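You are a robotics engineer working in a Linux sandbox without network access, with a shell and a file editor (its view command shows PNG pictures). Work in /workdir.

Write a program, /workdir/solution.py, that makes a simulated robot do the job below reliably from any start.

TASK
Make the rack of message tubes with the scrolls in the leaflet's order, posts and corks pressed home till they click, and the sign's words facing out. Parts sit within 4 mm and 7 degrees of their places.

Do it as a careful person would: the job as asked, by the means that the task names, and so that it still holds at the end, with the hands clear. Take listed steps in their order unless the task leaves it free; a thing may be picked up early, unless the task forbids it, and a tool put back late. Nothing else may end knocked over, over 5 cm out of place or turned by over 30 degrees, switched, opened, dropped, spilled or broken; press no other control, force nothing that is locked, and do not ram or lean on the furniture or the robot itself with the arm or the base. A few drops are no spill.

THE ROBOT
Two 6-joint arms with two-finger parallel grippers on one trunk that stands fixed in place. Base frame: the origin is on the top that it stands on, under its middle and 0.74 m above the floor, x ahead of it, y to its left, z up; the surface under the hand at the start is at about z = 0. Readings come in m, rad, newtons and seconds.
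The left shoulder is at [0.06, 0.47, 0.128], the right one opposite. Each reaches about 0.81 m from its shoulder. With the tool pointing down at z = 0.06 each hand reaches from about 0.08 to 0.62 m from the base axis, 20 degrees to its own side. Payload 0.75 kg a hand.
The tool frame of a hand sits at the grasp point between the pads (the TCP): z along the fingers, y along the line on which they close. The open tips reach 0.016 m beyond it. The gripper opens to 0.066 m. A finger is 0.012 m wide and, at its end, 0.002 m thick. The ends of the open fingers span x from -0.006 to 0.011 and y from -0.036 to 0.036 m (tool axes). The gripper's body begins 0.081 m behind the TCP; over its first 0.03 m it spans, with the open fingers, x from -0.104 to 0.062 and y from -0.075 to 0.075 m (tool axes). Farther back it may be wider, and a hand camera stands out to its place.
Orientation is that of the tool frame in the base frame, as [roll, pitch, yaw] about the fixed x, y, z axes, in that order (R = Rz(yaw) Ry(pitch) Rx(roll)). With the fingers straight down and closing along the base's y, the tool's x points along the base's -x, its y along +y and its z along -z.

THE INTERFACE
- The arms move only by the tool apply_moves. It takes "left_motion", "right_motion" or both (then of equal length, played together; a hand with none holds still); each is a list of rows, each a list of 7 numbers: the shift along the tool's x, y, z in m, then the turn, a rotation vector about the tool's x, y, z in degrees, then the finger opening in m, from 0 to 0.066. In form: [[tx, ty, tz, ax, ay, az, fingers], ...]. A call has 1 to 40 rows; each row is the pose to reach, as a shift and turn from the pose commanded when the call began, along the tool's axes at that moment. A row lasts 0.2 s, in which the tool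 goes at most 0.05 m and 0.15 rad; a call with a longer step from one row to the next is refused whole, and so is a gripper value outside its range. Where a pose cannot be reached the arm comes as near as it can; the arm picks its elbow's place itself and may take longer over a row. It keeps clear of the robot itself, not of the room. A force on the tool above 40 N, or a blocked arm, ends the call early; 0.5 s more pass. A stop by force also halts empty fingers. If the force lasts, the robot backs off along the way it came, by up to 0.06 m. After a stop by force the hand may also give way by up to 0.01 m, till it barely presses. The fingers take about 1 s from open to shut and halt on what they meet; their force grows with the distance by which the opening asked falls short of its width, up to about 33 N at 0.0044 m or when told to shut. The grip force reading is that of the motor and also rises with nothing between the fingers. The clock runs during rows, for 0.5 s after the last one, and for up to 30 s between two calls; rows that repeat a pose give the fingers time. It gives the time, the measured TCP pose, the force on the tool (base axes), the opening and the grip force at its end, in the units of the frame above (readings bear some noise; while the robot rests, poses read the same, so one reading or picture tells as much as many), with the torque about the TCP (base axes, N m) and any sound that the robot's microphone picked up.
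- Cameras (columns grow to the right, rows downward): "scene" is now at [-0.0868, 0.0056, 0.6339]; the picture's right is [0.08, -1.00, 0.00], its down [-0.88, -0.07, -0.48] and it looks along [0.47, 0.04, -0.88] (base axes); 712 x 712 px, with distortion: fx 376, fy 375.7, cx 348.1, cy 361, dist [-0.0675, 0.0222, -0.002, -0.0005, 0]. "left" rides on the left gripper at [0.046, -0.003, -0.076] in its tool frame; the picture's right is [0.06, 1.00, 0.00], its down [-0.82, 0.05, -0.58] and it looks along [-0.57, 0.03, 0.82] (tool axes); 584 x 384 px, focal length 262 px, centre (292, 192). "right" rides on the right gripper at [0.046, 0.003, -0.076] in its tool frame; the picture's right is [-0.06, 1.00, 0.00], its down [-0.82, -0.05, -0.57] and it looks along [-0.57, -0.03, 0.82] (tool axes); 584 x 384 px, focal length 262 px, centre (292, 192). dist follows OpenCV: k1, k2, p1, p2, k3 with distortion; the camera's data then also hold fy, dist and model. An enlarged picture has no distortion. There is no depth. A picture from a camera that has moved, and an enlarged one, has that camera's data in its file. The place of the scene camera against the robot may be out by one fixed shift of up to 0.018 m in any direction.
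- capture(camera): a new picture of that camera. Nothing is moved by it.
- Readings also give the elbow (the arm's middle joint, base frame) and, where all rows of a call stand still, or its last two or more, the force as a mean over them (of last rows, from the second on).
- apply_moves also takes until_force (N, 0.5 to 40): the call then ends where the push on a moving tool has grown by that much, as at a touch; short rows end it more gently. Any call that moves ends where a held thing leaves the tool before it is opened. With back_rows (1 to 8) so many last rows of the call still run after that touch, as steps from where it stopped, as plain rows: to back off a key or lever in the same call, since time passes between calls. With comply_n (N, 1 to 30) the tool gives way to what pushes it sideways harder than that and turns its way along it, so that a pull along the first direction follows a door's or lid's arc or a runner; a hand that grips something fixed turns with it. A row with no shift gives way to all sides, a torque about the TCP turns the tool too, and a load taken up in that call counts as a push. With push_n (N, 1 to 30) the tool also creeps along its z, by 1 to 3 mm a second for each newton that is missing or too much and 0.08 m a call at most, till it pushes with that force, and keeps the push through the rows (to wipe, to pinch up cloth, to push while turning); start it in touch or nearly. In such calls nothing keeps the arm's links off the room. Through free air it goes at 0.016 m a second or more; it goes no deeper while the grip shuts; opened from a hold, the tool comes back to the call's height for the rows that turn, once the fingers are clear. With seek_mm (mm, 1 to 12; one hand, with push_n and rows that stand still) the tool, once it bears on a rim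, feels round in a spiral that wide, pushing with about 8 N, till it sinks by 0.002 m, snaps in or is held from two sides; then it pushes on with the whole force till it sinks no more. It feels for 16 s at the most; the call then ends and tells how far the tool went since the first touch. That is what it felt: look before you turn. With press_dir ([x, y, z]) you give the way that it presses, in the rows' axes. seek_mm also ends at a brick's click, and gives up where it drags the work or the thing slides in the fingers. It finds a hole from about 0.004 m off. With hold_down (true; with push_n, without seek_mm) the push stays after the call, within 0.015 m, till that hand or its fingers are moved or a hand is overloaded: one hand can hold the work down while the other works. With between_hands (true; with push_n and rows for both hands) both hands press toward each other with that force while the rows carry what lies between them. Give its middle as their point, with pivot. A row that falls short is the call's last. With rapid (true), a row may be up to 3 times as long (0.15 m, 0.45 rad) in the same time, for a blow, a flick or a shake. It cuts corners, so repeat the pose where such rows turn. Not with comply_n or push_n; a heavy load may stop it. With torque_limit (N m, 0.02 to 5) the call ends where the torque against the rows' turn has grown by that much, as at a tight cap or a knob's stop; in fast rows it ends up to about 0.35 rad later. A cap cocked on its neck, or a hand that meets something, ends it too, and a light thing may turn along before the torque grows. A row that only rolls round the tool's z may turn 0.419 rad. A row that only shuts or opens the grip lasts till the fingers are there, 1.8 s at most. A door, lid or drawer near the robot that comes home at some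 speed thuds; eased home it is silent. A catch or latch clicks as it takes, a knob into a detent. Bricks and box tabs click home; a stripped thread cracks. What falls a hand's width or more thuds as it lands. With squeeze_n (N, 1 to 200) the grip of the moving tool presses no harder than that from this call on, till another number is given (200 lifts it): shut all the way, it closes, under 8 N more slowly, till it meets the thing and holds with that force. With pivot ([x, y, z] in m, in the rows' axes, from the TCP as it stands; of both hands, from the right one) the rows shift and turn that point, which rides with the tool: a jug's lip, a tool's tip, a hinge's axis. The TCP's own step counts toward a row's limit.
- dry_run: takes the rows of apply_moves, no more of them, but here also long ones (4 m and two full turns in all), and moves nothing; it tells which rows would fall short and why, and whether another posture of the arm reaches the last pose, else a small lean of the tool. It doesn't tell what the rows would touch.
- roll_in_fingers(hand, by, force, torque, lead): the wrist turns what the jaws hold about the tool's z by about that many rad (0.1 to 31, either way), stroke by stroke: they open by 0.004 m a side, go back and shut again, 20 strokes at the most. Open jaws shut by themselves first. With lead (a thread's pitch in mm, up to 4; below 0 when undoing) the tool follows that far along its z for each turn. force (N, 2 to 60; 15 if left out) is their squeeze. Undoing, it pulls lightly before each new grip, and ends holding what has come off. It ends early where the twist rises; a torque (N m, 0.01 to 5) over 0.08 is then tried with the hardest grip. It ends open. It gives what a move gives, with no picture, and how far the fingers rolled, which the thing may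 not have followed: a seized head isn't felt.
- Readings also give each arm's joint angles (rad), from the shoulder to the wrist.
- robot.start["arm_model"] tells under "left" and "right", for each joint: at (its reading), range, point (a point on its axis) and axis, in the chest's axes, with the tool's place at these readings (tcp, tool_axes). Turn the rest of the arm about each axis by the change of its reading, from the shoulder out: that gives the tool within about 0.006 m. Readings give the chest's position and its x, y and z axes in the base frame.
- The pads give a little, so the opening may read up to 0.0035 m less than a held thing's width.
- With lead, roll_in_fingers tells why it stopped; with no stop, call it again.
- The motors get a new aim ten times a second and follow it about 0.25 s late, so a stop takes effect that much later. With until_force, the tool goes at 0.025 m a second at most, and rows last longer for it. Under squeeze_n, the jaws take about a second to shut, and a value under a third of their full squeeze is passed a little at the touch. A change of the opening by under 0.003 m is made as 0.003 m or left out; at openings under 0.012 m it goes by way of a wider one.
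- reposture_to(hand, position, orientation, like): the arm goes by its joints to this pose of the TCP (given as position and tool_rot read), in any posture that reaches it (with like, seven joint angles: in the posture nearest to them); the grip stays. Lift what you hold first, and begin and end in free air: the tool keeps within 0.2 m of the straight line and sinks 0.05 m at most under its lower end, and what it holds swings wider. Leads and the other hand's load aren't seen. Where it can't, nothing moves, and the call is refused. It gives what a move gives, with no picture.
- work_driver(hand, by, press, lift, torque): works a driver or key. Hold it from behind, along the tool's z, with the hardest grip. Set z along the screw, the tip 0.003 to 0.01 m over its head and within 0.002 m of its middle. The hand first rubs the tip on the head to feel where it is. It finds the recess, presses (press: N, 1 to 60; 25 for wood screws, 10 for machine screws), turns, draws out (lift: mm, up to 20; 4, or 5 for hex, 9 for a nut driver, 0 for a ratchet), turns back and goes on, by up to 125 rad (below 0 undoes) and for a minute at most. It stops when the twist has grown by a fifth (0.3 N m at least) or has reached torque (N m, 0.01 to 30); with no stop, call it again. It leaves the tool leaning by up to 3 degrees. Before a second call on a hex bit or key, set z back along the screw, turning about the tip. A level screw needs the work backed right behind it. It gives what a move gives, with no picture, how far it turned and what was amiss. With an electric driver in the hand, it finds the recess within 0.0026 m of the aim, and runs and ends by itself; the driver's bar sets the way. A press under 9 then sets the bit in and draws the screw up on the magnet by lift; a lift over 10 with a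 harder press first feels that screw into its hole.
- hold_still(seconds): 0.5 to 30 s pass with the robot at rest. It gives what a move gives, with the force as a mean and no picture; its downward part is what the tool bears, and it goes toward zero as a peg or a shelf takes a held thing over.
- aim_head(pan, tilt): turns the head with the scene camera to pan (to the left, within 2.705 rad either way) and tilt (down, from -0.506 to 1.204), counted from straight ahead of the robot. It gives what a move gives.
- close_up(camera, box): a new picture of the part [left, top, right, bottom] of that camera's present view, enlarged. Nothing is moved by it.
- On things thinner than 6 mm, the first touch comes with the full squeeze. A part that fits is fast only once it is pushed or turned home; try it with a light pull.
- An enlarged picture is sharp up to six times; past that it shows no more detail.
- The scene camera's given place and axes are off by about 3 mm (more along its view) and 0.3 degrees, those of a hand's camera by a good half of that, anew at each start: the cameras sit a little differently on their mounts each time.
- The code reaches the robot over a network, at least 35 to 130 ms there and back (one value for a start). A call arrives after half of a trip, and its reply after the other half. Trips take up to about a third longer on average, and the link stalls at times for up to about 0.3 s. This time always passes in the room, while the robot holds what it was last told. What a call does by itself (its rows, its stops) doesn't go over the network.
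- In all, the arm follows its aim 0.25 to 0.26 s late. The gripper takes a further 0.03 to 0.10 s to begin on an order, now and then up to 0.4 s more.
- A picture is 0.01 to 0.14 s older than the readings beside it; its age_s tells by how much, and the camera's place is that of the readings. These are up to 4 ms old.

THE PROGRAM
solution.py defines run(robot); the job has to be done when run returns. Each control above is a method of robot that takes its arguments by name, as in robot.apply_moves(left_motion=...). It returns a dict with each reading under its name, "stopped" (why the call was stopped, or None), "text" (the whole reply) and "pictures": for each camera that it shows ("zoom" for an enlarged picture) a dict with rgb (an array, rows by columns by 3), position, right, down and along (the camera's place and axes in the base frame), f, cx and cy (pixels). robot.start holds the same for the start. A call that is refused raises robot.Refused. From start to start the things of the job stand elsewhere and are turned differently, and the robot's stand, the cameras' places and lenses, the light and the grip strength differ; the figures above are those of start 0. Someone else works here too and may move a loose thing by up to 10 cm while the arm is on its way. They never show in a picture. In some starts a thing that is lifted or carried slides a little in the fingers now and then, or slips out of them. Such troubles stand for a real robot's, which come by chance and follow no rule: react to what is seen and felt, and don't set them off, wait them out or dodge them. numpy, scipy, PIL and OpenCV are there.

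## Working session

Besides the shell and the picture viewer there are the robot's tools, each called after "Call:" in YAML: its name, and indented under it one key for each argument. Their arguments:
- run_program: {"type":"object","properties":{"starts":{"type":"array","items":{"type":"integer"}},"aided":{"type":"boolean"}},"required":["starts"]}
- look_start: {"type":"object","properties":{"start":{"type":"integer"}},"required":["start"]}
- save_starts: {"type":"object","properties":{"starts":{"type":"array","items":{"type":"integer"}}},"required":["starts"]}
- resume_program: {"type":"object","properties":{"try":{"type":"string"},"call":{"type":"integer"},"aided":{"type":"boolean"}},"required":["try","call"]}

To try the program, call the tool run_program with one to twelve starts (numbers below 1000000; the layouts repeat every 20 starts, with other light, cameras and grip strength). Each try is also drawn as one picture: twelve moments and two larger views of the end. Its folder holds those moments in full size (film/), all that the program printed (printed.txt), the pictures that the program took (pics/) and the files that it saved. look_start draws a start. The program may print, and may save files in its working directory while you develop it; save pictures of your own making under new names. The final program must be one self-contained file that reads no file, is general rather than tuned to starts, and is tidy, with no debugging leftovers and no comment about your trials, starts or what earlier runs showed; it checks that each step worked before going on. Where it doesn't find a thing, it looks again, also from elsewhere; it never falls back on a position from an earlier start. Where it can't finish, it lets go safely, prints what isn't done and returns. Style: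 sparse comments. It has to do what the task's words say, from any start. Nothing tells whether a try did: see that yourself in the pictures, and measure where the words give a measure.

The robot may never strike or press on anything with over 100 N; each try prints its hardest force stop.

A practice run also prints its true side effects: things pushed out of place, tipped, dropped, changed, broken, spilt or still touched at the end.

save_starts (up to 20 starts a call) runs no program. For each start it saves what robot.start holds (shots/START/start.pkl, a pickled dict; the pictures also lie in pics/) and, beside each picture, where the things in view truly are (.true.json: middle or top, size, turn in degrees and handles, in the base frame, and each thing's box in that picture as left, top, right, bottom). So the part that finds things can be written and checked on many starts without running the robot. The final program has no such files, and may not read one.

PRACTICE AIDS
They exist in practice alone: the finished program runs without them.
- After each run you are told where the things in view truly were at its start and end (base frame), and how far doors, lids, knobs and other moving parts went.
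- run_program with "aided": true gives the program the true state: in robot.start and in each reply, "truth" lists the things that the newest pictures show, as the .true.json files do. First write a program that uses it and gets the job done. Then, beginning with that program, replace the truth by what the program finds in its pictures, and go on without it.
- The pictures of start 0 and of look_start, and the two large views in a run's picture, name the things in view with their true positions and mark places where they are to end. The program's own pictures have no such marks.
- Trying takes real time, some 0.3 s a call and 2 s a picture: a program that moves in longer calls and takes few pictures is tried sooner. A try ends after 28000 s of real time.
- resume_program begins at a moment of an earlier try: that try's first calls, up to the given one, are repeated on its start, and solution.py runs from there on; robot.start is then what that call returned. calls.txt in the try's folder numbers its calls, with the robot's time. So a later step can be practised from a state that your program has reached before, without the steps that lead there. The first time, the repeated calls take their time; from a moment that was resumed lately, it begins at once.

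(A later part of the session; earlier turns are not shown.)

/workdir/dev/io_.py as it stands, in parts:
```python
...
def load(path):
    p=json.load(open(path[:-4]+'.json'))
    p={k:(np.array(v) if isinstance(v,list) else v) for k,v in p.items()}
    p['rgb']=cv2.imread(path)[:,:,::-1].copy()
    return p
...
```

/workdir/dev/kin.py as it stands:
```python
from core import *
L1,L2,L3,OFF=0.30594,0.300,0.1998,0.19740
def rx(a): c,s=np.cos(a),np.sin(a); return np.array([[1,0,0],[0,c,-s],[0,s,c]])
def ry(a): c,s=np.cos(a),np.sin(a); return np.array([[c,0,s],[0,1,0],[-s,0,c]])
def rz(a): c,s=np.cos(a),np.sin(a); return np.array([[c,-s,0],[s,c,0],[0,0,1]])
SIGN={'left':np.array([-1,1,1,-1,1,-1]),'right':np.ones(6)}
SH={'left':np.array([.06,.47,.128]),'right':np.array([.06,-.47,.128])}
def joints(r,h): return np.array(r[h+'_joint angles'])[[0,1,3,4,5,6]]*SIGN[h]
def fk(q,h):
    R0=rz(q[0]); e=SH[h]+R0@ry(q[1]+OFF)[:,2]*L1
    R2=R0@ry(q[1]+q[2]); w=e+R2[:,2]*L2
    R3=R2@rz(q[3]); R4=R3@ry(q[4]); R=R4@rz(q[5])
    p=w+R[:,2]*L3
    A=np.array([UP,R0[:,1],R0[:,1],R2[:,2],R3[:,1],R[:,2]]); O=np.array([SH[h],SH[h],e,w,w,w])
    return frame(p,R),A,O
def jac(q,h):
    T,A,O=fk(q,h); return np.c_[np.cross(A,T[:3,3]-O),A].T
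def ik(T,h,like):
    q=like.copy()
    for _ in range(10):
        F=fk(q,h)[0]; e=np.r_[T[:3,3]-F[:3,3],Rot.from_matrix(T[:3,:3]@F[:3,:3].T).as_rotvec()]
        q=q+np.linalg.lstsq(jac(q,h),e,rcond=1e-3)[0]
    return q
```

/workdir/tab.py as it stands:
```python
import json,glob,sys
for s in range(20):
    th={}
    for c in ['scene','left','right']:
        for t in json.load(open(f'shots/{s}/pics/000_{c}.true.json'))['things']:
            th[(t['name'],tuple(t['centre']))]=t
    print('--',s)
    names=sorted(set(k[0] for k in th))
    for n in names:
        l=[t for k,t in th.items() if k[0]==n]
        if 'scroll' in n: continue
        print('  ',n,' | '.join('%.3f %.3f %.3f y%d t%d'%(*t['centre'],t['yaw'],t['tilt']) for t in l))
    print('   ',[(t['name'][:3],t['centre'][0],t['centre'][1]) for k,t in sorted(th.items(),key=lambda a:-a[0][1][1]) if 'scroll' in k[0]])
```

```bash
cd /workdir; python3 -c "
import pickle,cv2
m=pickle.load(open('dev/mosaics.pkl','rb'))
print([x[0]['rgb'].shape for x in m])
cv2.imwrite('v/a.png',m[4][0]['rgb'][:,:,::-1])
"; python3 tab.py | head -120; cat runs/005_start0/solution.py
```

```text
[(1040, 1928, 3), (1043, 1929, 3), (1043, 1928, 3), (1043, 1932, 3), (1043, 1926, 3), (1042, 1927, 3), (1043, 1925, 3), (1045, 1930, 3), (1042, 1927, 3), (1043, 1929, 3)]
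-- 0
   cork stopper 0.389 0.345 0.021 y-18 t0 | 0.514 0.279 0.021 y39 t0
   message tube 0.475 0.343 0.053 y100 t0 | 0.507 0.474 0.012 y-176 t90 | 0.396 0.298 0.053 y178 t0 | 0.509 0.118 0.053 y161 t0 | 0.481 0.172 0.053 y-111 t0
   rack post 0.185 0.107 0.011 y-71 t83 | 0.270 0.388 0.019 y162 t90
   rack sign 0.270 -0.225 0.025 y-90 t0
   rack top plate 0.270 0.015 0.021 y-90 t0
    [('yel', 0.437, -0.151), ('blu', 0.437, -0.198), ('pur', 0.437, -0.245), ('pin', 0.437, -0.292), ('gre', 0.437, -0.339)]
-- 1
   cork stopper 0.501 0.347 0.021 y47 t0 | 0.351 0.386 0.021 y54 t0
   message tube 0.371 0.306 0.053 y-169 t0 | 0.489 0.397 0.053 y82 t0 | 0.351 0.247 0.053 y26 t0 | 0.483 0.153 0.053 y164 t0 | 0.500 0.091 0.053 y12 t0
   rack post 0.277 0.167 0.019 y40 t90 | 0.268 0.212 0.019 y153 t90
   rack sign 0.270 -0.225 0.025 y-90 t0
   rack top plate 0.270 0.015 0.021 y-90 t0
    [('yel', 0.437, -0.151), ('blu', 0.437, -0.198), ('pur', 0.437, -0.245), ('pin', 0.437, -0.292), ('gre', 0.437, -0.339)]
-- 2
   cork stopper 0.510 0.402 0.021 y40 t0 | 0.386 0.334 0.021 y17 t0
   message tube 0.393 0.255 0.053 y24 t0 | 0.493 0.249 0.053 y39 t0 | 0.378 0.465 0.012 y-1 t90 | 0.497 0.142 0.053 y-62 t0 | 0.483 -0.015 0.053 y-2 t0
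   rack post 0.217 -0.036 0.019 y-6 t90 | 0.192 0.015 0.014 y-150 t113
   rack sign 0.270 -0.225 0.025 y-90 t0
   rack top plate 0.270 0.015 0.021 y-90 t0
    [('yel', 0.437, -0.151), ('blu', 0.437, -0.198), ('pur', 0.437, -0.245), ('pin', 0.437, -0.292), ('gre', 0.437, -0.339)]
-- 3
   cork stopper 0.346 0.376 0.021 y-38 t0 | 0.392 0.290 0.021 y95 t0
   message tube 0.491 0.413 0.053 y81 t0 | 0.584 0.303 0.012 y84 t90 | 0.325 0.308 0.053 y-26 t0 | 0.490 0.114 0.053 y-2 t0 | 0.447 0.119 0.053 y-109 t0
   rack post 0.214 0.102 0.019 y-5 t90 | 0.237 0.319 0.019 y-140 t90
   rack sign 0.270 -0.225 0.025 y-90 t0
   rack top plate 0.270 0.015 0.021 y-90 t0
    [('yel', 0.437, -0.151), ('blu', 0.437, -0.198), ('pur', 0.437, -0.245), ('pin', 0.437, -0.292), ('gre', 0.437, -0.339)]
-- 4
   cork stopper 0.479 0.271 0.021 y178 t0 | 0.434 0.430 0.013 y-179 t90
   message tube 0.504 0.314 0.053 y117 t0 | 0.507 0.378 0.053 y131 t0 | 0.371 0.402 0.053 y47 t0 | 0.364 0.181 0.053 y140 t0 | 0.452 -0.049 0.053 y-169 t0
   rack post 0.170 0.212 0.009 y139 t90 | 0.183 0.287 0.009 y159 t90
   rack sign 0.270 -0.225 0.025 y-90 t0
   rack top plate 0.270 0.015 0.021 y-90 t0
    [('yel', 0.437, -0.151), ('blu', 0.437, -0.198), ('pur', 0.437, -0.245), ('pin', 0.437, -0.292), ('gre', 0.437, -0.339)]
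-- 5
   cork stopper 0.353 0.259 0.021 y105 t0 | 0.394 0.329 0.021 y35 t0
   message tube 0.383 0.396 0.053 y10 t0 | 0.330 0.369 0.053 y66 t0 | 0.575 0.407 0.012 y90 t90 | 0.510 0.091 0.053 y-80 t0 | 0.503 0.008 0.053 y88 t0
   rack post 0.187 0.238 0.011 y122 t83 | 0.224 0.317 0.019 y138 t90
   rack sign 0.270 -0.225 0.025 y-90 t0
   rack top plate 0.270 0.015 0.021 y-90 t0
    [('yel', 0.437, -0.151), ('blu', 0.437, -0.198), ('pur', 0.437, -0.245), ('pin', 0.437, -0.292), ('gre', 0.437, -0.339)]
-- 6
   cork stopper 0.508 0.264 0.021 y-102 t0 | 0.337 0.432 0.013 y-180 t90
   message tube 0.336 0.277 0.053 y-102 t0 | 0.412 0.465 0.012 y-5 t90 | 0.519 0.317 0.053 y-158 t0 | 0.493 0.193 0.053 y-62 t0 | 0.458 -0.016 0.053 y51 t0
   rack post 0.184 -0.057 0.009 y-178 t90 | 0.179 0.008 0.009 y44 t90
   rack sign 0.270 -0.225 0.025 y-90 t0
   rack top plate 0.270 0.015 0.021 y-90 t0
    [('yel', 0.437, -0.151), ('blu', 0.437, -0.198), ('pur', 0.437, -0.245), ('pin', 0.437, -0.292), ('gre', 0.437, -0.339)]
-- 7
   cork stopper 0.476 0.279 0.021 y155 t0 | 0.567 0.274 0.011 y63 t180
   message tube 0.339 0.270 0.053 y-133 t0 | 0.520 0.361 0.053 y-80 t0 | 0.316 0.362 0.053 y-112 t0 | 0.437 0.225 0.056 y-90 t0 | 0.502 -0.125 0.053 y-70 t0
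   rack post 0.250 0.367 0.019 y-153 t90 | 0.200 0.294 0.017 y146 t68
   rack sign 0.270 -0.225 0.025 y-90 t0
   rack top plate 0.270 0.015 0.021 y-90 t0
    [('yel', 0.437, -0.151), ('blu', 0.437, -0.198), ('pur', 0.437, -0.245), ('pin', 0.437, -0.292), ('gre', 0.437, -0.339)]
-- 8
   cork stopper 0.503 0.395 0.021 y39 t0 | 0.504 0.246 0.021 y19 t0
   message tube 0.364 0.299 0.053 y-152 t0 | 0.492 0.341 0.053 y-101 t0 | 0.382 0.466 0.012 y-6 t90 | 0.487 0.138 0.053 y112 t0 | 0.492 -0.129 0.053 y9 t0
   rack post 0.311 0.176 0.019 y49 t90 | 0.282 0.368 0.019 y-82 t90
   rack sign 0.270 -0.225 0.025 y-90 t0
   rack top plate 0.270 0.015 0.021 y-90 t0
    [('yel', 0.437, -0.151), ('blu', 0.437, -0.198), ('pur', 0.437, -0.245), ('pin', 0.437, -0.292), ('gre', 0.437, -0.339)]
-- 9
   cork stopper 0.363 0.317 0.021 y38 t0 | 0.325 0.271 0.021 y105 t0
   message tube 0.577 0.259 0.012 y-95 t90 | 0.320 0.429 0.043 y-52 t0 | 0.583 0.329 0.012 y90 t90 | 0.508 0.199 0.053 y150 t0 | 0.398 0.204 0.053 y42 t0
   rack post 0.167 0.254 0.009 y170 t90 | 0.258 0.315 0.019 y58 t90
   rack sign 0.270 -0.225 0.025 y-90 t0
   rack top plate 0.270 0.015 0.021 y-90 t0
    [('yel', 0.437, -0.151), ('blu', 0.437, -0.198), ('pur', 0.437, -0.245), ('pin', 0.437, -0.292), ('gre', 0.437, -0.339)]
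-- 10
   cork stopper 0.487 0.268 0.021 y-96 t0 | 0.501 0.407 0.021 y124 t0
   message tube 0.376 0.286 0.053 y-69 t0 | 0.362 0.401 0.053 y125 t0 | 0.501 0.343 0.053 y25 t0 | 0.473 0.048 0.053 y146 t0 | 0.502 0.216 0.053 y-172 t0
   rack post 0.213 0.087 0.019 y-114 t90 | 0.248 0.194 0.019 y115 t90
   rack sign 0.270 -0.225 0.025 y-90 t0
   rack top plate 0.270 0.015 0.021 y-90 t0
    [('yel', 0.437, -0.151), ('blu', 0.437, -0.198), ('pur', 0.437, -0.245), ('pin', 0.437, -0.292), ('gre', 0.437, -0.339)]
-- 11
   cork stopper 0.454 0.379 0.011 y-13 t0 | 0.384 0.218 0.021 y80 t0
   message tube 0.523 0.303 0.053 y-154 t0 | 0.369 0.281 0.053 y28 t0 | 0.517 0.244 0.053 y-106 t0 | 0.493 -0.043 0.053 y-8 t0 | 0.333 0.154 0.053 y-38 t0
   rack post 0.216 -0.149 0.019 y97 t90 | 0.279 0.130 0.019 y19 t90
   rack sign 0.270 -0.275 0.025 y-90 t0
   rack top plate 0.270 -0.035 0.021 y-90 t0
    [('yel', 0.437, -0.201), ('blu', 0.437, -0.248), ('pur', 0.437, -0.295), ('pin', 0.437, -0.342), ('gre', 0.437, -0.389)]
-- 12
   cork stopper 0.486 0.399 0.021 y122 t0 | 0.400 0.430 0.011 y-146 t0
   message tube 0.438 0.274 0.056 y101 t0 | 0.523 0.330 0.053 y145 t0 | 0.339 0.376 0.053 y-168 t0 | 0.495 0.228 0.053 y-147 t0 | 0.459 0.123 0.053 y-70 t0
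   rack post 0.290 0.402 0.019 y24 t90 | 0.289 0.361 0.019 y34 t90
   rack sign 0.270 -0.225 0.025 y-90 t0
   rack top plate 0.270 0.015 0.021 y-90 t0
    [('yel', 0.437, -0.151), ('blu', 0.437, -0.198), ('pur', 0.437, -0.245), ('pin', 0.437, -0.292), ('gre', 0.437, -0.339)]
-- 13
   cork stopper 0.479 0.360 0.021 y80 t0 | 0.508 0.211 0.021 y152 t0
   message tube 0.512 0.260 0.053 y-117 t0 | 0.387 0.346 0.053 y104 t0 | 0.334 0.316 0.053 y161 t0 | 0.498 0.090 0.053 y21 t0 | 0.395 0.147 0.053 y-18 t0
   rack post 0.310 0.176 0.019 y72 t90 | 0.168 -0.063 0.009 y44 t90
   rack sign 0.270 -0.275 0.025 y-90 t0
   rack top plate 0.270 -0.035 0.021 y-90 t0
    [('yel', 0.437, -0.201), ('blu', 0.437, -0.248), ('pur', 0.437, -0.295), ('pin', 0.437, -0.342), ('gre', 0.437, -0.389)]
-- 14
   cork stopper 0.503 0.358 0.021 y-151 t0 | 0.390 0.348 0.021 y-84 t0
   message tube 0.363 0.263 0.053 y83 t0 | 0.336 0.201 0.053 y-121 t0 | 0.497 0.240 0.053 y37 t0 | 0.505 0.147 0.053 y39 t0 | 0.501 -0.078 0.053 y175 t0
   rack post 0.240 0.133 0.019 y116 t90 | 0.178 0.061 0.009 y167 t90
   rack sign 0.270 -0.275 0.025 y-90 t0
   rack top plate 0.270 -0.035 0.021 y-90 t0
    [('yel', 0.437, -0.201), ('blu', 0.437, -0.248), ('pur', 0.437, -0.295), ('pin', 0.437, -0.342), ('gre', 0.437, -0.389)]
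-- 15
   cork stopper 0.318 0.270 0.021 y149 t0 | 0.510 0.202 0.021 y34 t0
   message tube 0.491 0.279 0.053 y70 t0 | 0.333 0.416 0.012 y0 t90 | 0.505 0.419 0.012 y178 t90 | 0.506 0.080 0.053 y3 t0 | 0.346 0.153 0.053 y57 t0
   rack post 0.185 0.257 0.013 y-137 t106 | 0.206 0.191 0.019 y131 t90
   rack sign 0.270 -0.275 0.025 y-90 t0
   rack top plate 0.270 -0.035 0.021 y-90 t0
    [('yel', 0.437, -0.201), ('blu', 0.437, -0.248), ('pur', 0.437, -0.295), ('pin', 0.437, -0.342), ('gre', 0.437, -0.389)]
-- 16
   cork stopper 0.478 0.375 0.011 y-115 t3 | 0.371 0.195 0.021 y17 t0
   message tube 0.399 0.246 0.053 y-113 t0 | 0.338 0.271 0.053 y38 t0 | 0.398 0.427 0.012 y163 t90 | 0.494 0.092 0.053 y-140 t0 | 0.437 0.125 0.056 y-90 t0
   rack post 0.302 0.136 0.019 y-46 t90 | 0.168 0.178 0.009 y179 t90
   rack sign 0.270 -0.275 0.025 y-90 t0
   rack top plate 0.270 -0.035 0.021 y-90 t0
    [('yel', 0.437, -0.201), ('blu', 0.437, -0.248), ('pur', 0.437, -0.295), ('pin', 0.437, -0.342), ('gre', 0.437, -0.389)]
-- 17
import numpy as np, pickle, time, os, cv2
from scipy.spatial.transform import Rotation as Rot
def proj(p,P):
    d=np.array(P)-p['position']; z=d@p['along']
    return np.array([d@p['right']/z*p['f']+p['cx'], d@p['down']/z*p['f']+p['cy']])
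def pose(az,tilt,roll):
    return (Rot.from_euler('z',az)*Rot.from_euler('y',np.pi-tilt)*Rot.from_euler('z',roll)).as_euler('xyz')
def run(robot):
    log=[]
    def call(n,**k):
        r=getattr(robot,n)(**k)
        log.append((n,k,{a:(b if a!='pictures' else {c:{x:y for x,y in p.items() if x!='rgb'} for c,p in b.items()}) for a,b in r.items() if a!='text'}))
        return r
    def park(h,s): call('reposture_to',hand=h,position=[0.25,s*0.45,0.30],orientation=[np.pi,0,np.pi])
    park('left',1); park('right',-1)
    call('aim_head',pan=0.0,tilt=0.9)
    r=call('capture',camera='scene'); p=r['pictures']['scene']
    def zoom(P,f):
        u,v=proj(p,P); h=356*p['f']/f
        call('close_up',camera='scene',box=[int(u-h),int(v-h),int(u+h),int(v+h)])
    zoom([0.38,0.02,0],500)
    for x in (0.5,0.26):
        for y in (0.34,0.0,-0.34):
            zoom([x,y*(1 if x>0.4 else 0.9),0.02],1500 if x>.4 else 1300)
    zoom([0.62,-0.01,0.12],1400)
    rng=np.random.default_rng(int(p['rgb'].sum()))
    for h,s in (('left',1),('right',-1)):
        for k in range(10):
            P=np.array([rng.uniform(0.25,0.45),s*rng.uniform(0.0,0.35),rng.uniform(0.155,0.2)])
            az=np.arctan2(P[1]-s*0.47,P[0]-0.06); r=np.hypot(P[1]-s*0.47,P[0]-0.06)
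            tilt=rng.uniform(0.4,0.6) if r>0.5 else rng.uniform(0,0.3)*(k%2)
            roll=rng.uniform(-1.2,1.2) if k<5 else rng.uniform(1.6,2.9)*(1 if k<8 else -1)
            try: call('reposture_to',hand=h,position=list(P),orientation=list(pose(az,tilt,roll)))
            except robot.Refused as e: print(e); continue
            call('hold_still',seconds=0.5)
            call('capture',camera=h)
        park(h,s)
    pickle.dump((robot.start['arm_model'],robot.start['truth'],log),open('log.pkl','wb'))
```

View /workdir/v/a.png

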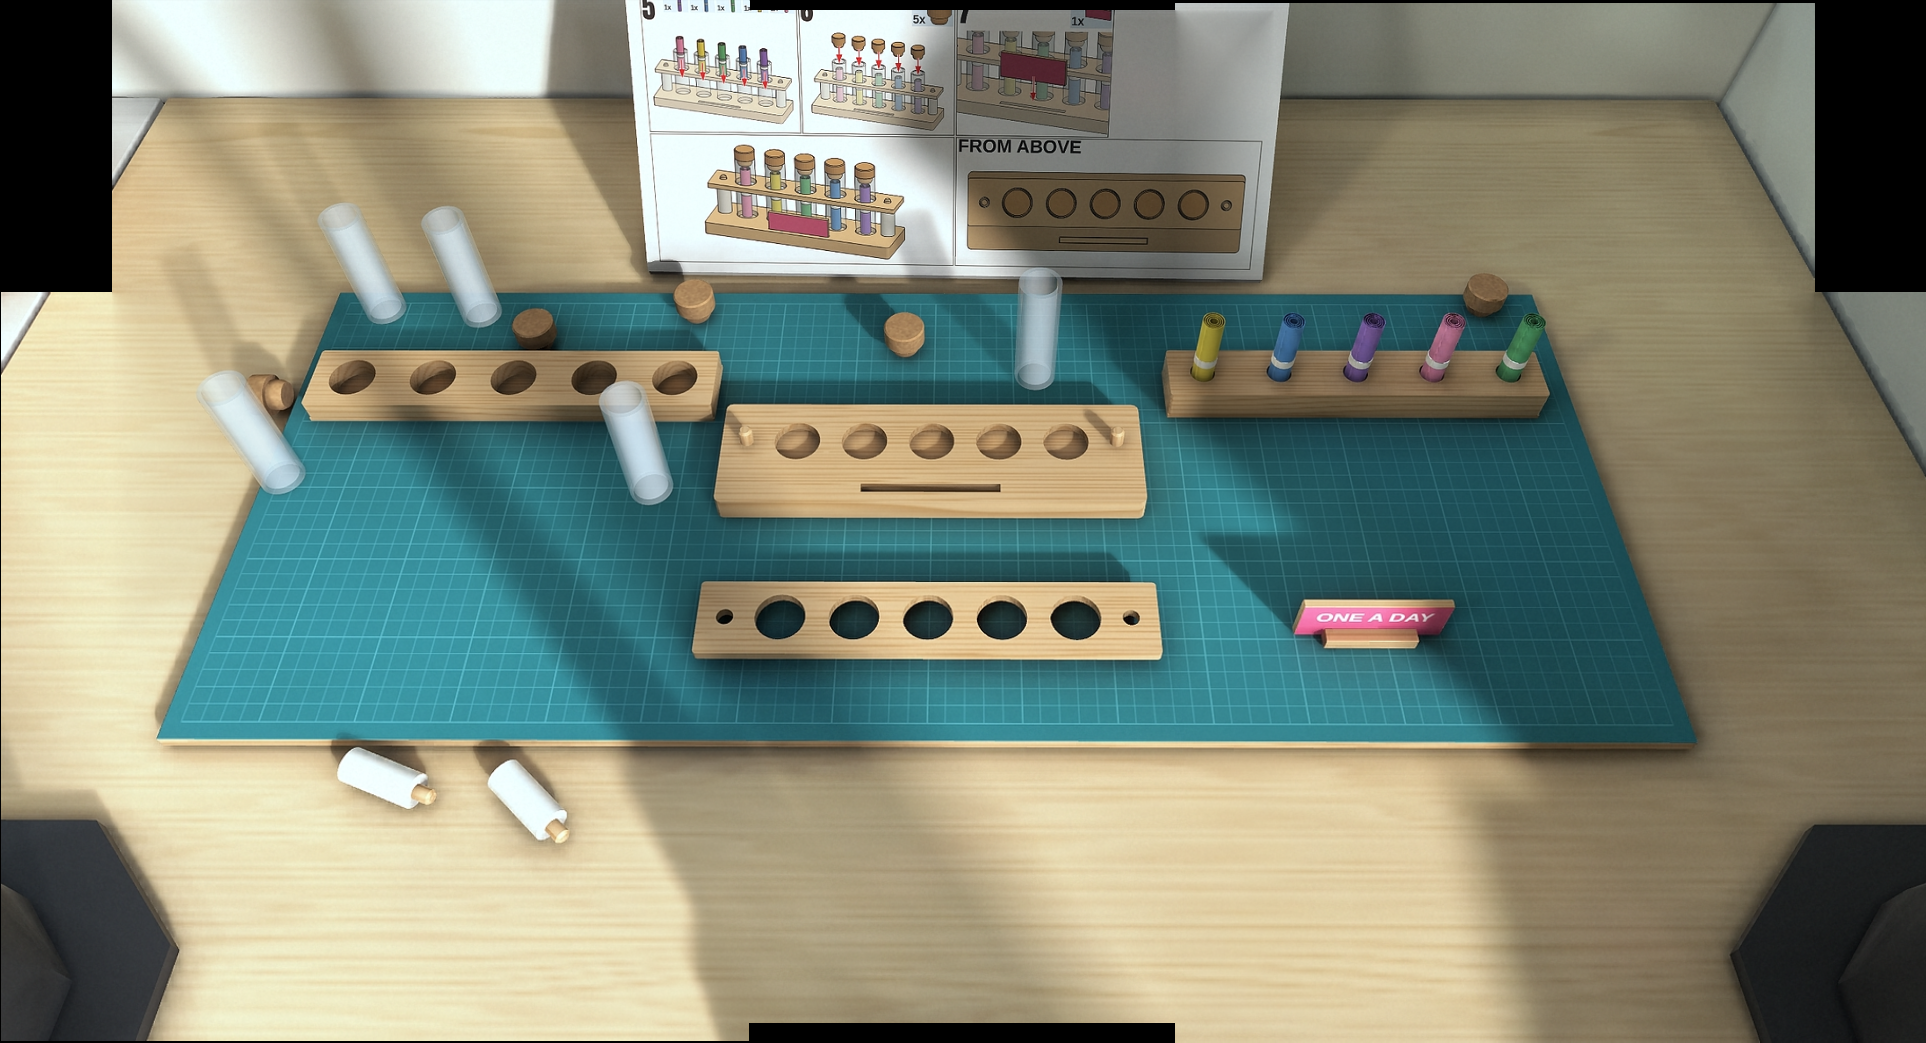

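```bash
cd /workdir; python3 -c "
import pickle,numpy as np
np.set_printoptions(precision=1,suppress=True,linewidth=200)
q0,log=pickle.load(open('runs/006_start0/log.pkl','rb'))
print(q0)
for j in range(6):
    L=[l for l in log if l[0]==('ramp',j)]
    print(j,'cmd',np.array([l[1][j] for l in L])*1e3)
    print(j,'got',np.array([l[2][j] for l in L])*1e3)
for t in ('away','dither','appr','rest'):
    print(t)
    for l in [l for l in log if l[0]==(t,)][:7]: print((l[2]-l[1])*1e3,l[1]*1e3,l[3])
"; cat runs/006_start0/calls.txt | head -5
```

```text
[-0.9  0.4  1.3  0.   1.   0.5]
0 cmd [  2.5   5.    7.5  10.   12.5  15.   17.5  20.   17.5  15.   12.5  10.    7.5   5.    2.5   0.   -2.5  -5.   -7.5 -10.  -12.5 -15.  -17.5 -20.  -17.5 -15.  -12.5 -10.   -7.5  -5.   -2.5   0. ]
0 got [  3.    3.4   3.8   6.    9.9  10.7  12.8  18.4  18.2  16.7  14.8  12.9   9.7   7.1   5.1   4.6   0.7  -1.9  -6.3  -8.7 -11.2 -13.9 -16.6 -18.4 -18.9 -17.7 -16.5 -12.   -8.7  -8.1  -3.3  -1.2]
1 cmd [  3.7   7.5  11.2  15.   18.7  22.5  26.2  30.   26.2  22.5  18.7  15.   11.2   7.5   3.7   0.   -3.7  -7.5 -11.2 -15.  -18.7 -22.5 -26.2 -30.  -26.2 -22.5 -18.7 -15.  -11.2  -7.5  -3.7   0. ]
1 got [34.5 34.1 34.2 34.2 34.5 34.3 35.5 35.3 36.1 35.1 35.7 36.  36.  35.8 35.5 35.4 34.9 33.5 33.2 32.7 25.8 21.9 18.  16.6 16.2 15.6 16.3 14.5 16.1 16.3 15.  15.4]
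2 cmd [  3.7   7.5  11.2  15.   18.8  22.5  26.3  30.   26.3  22.5  18.8  15.   11.2   7.5   3.7   0.   -3.7  -7.5 -11.2 -15.  -18.8 -22.5 -26.3 -30.  -26.3 -22.5 -18.8 -15.  -11.2  -7.5  -3.7   0. ]
2 got [  6.5   5.3  12.   13.   23.3  26.   33.9  34.9  36.2  35.4  28.4  25.6  20.   20.9  12.   12.5   8.9   2.4  -2.   -2.7  -6.9 -14.6 -14.9 -24.7 -22.6 -23.  -12.1 -11.7  -8.7  -9.4   0.3   1.3]
3 cmd [  2.5   5.    7.5  10.   12.5  15.   17.5  20.   17.5  15.   12.5  10.    7.5   5.    2.5   0.   -2.5  -5.   -7.5 -10.  -12.5 -15.  -17.5 -20.  -17.5 -15.  -12.5 -10.   -7.5  -5.   -2.5   0. ]
3 got [ -0.5   0.1   0.    3.9   4.3   8.6   8.5  11.8  15.6  13.1  14.5  11.3   8.6   3.2   3.3   0.1   0.2  -3.2  -3.1  -8.2 -11.9 -12.  -12.7 -14.  -13.9 -13.9 -16.1 -10.7 -10.6 -10.6  -6.9  -5.7]
4 cmd [  2.5   5.    7.5  10.   12.5  15.   17.5  20.   17.5  15.   12.5  10.    7.5   5.    2.5   0.   -2.5  -5.   -7.5 -10.  -12.5 -15.  -17.5 -20.  -17.5 -15.  -12.5 -10.   -7.5  -5.   -2.5   0. ]
4 got [  1.8   0.7   0.4  15.1  15.9  16.   16.   16.2  16.4  16.9  17.5  15.6  15.6  16.2  17.3  17.9  -2.9  -2.2  -5.   -2.6  -5.4  -8.1  -7.9 -10.9 -10.7 -13.4 -13.9  -7.5  -6.5  -6.7  -4.3  -3.3]
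5 cmd [  2.5   5.    7.5  10.   12.5  15.   17.5  20.   17.5  15.   12.5  10.    7.5   5.    2.5   0.   -2.5  -5.   -7.5 -10.  -12.5 -15.  -17.5 -20.  -17.5 -15.  -12.5 -10.   -7.5  -5.   -2.5   0. ]
5 got [  1.3   1.1   1.2   8.3   8.3   8.3  14.3  14.4  14.4  14.4  14.6  14.8   9.9  10.   10.   10.    6.3   6.4   6.6  -0.6  -0.8  -3.2  -2.9  -9.6 -12.4 -12.3 -12.5 -12.3  -7.9  -8.   -8.2  -8.2]
away
[-0.6 20.9 -1.8 -2.2  6.1 -1.8] [ 1.9 -2.   9.6  1.6 -8.   5.4] [2.3, -4.5, 2.9]
[-2.6 11.6  6.7  3.9  4.5  2.6] [ 19.6  14.2 -10.6 -19.   -9.3   0.6] [-3.7, 4.1, 1.5]
[ 5.8 23.8 18.3 -3.5  5.   6.6] [-34.9  -3.3 -18.7 -11.   -8.2  -4.7] [-3.1, 5.6, -4.4]
[-1.   3.7 15.1 -2.2  1.7 -2.5] [  6.2  15.6  -1.9  20.5 -10.    5.3] [-8.4, 10.3, -0.5]
[-1.8 24.4  4.7  2.3  5.3  2.8] [ 13.6   1.4 -11.2 -13.8  -6.9   3.3] [-8.5, 9.3, -5.6]
[ 2.8 34.3  9.1 -2.8 -4.4  1.9] [-15.1  -3.1  -2.4   8.1   3.2   5.3] [9.7, -11.6, 1.1]
[ 3.3 26.5 -0.9 -0.4  6.3 -6.3] [ -9.8  -1.9  11.8  22.4 -18.9  22.7] [8.4, -10.6, 4.5]
dither
[ 2.4 25.4  3.6 -1.  -1.1  6.4] [0. 0. 0. 0. 0. 0.] [3.0, -1.5, -0.5]
[ 1.6 22.3  9.7 -4.9  0.5  6.5] [0. 0. 0. 0. 0. 0.] [-3.4, 4.6, -4.6]
[ 0.6 17.5 14.9  0.9 -1.9  0.4] [0. 0. 0. 0. 0. 0.] [-5.4, 8.3, -4.6]
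[ 1.3 27.   1.7 -2.9  0.2  1.7] [0. 0. 0. 0. 0. 0.] [0.6, -0.4, -0.8]
[-0.1 29.7  9.7 -0.5 -1.3 -3.9] [0. 0. 0. 0. 0. 0.] [-1.3, 2.0, -4.5]
[ 1.1 24.5  9.4 -6.3 -3.1  7.3] [0. 0. 0. 0. 0. 0.] [6.4, -9.0, 0.7]
[-3.3 25.9  6.7  4.3  0.6 -9.2] [0. 0. 0. 0. 0. 0.] [-6.1, 7.8, -6.7]
appr
[-0.2 25.5 -3.4  1.5  5.8 -4.9] [ 0.  0.  0. -0.  0.  0.] [7.0, -10.4, 4.8]
[-0.5 39.8 -5.8 -1.8  9.5 -3.5] [ 0.  0.  0. -0.  0.  0.] [11.1, -15.3, 2.7]
[-1.7 36.5 -5.5  1.7  7.5 -0.6] [ 0.  0.  0. -0.  0.  0.] [9.2, -13.6, 3.0]
[-1.5 34.3 -2.7 -4.2  9.2  3.8] [ 0.  0.  0. -0.  0.  0.] [9.0, -14.3, 3.3]
[-2.3 31.1  1.6  1.   1.9 -7.4] [ 0.  0.  0. -0.  0.  0.] [10.4, -12.9, 3.2]
[-2.6 30.4 -5.9 -1.2  9.7  0.1] [ 0.  0.  0. -0.  0.  0.] [7.4, -12.3, 3.9]
[ 0.5 30.  -2.9 -2.2  4.4  3.9] [ 0.  0.  0. -0.  0.  0.] [9.2, -11.8, 4.9]
rest
[ 2.3 26.7  3.7 -9.6  1.8  9.4] [0. 0. 0. 0. 0. 0.] [7.5, -10.0, 2.6]
[ 2.4 26.   5.2 -9.6  1.   9.5] [0. 0. 0. 0. 0. 0.] [7.8, -9.7, 2.3]
[ 2.5 26.3  4.7 -9.2  2.6  7.7] [0. 0. 0. 0. 0. 0.] [5.0, -8.2, 2.2]
[ 2.6 26.   5.2 -9.2  2.4  7.8] [0. 0. 0. 0. 0. 0.] [4.7, -6.1, 1.7]
[ 2.1 23.8  7.8 -7.5  0.1  6.2] [0. 0. 0. 0. 0. 0.] [4.8, -6.2, 0.1]
[ 2.3 23.5  8.3 -7.5 -0.1  6.4] [0. 0. 0. 0. 0. 0.] [2.7, -4.5, 0.8]
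1 1.6 s reposture_to
2 3.4 s reposture_to
3 4.2 s apply_moves
4 4.9 s apply_moves
5 5.7 s apply_moves
```

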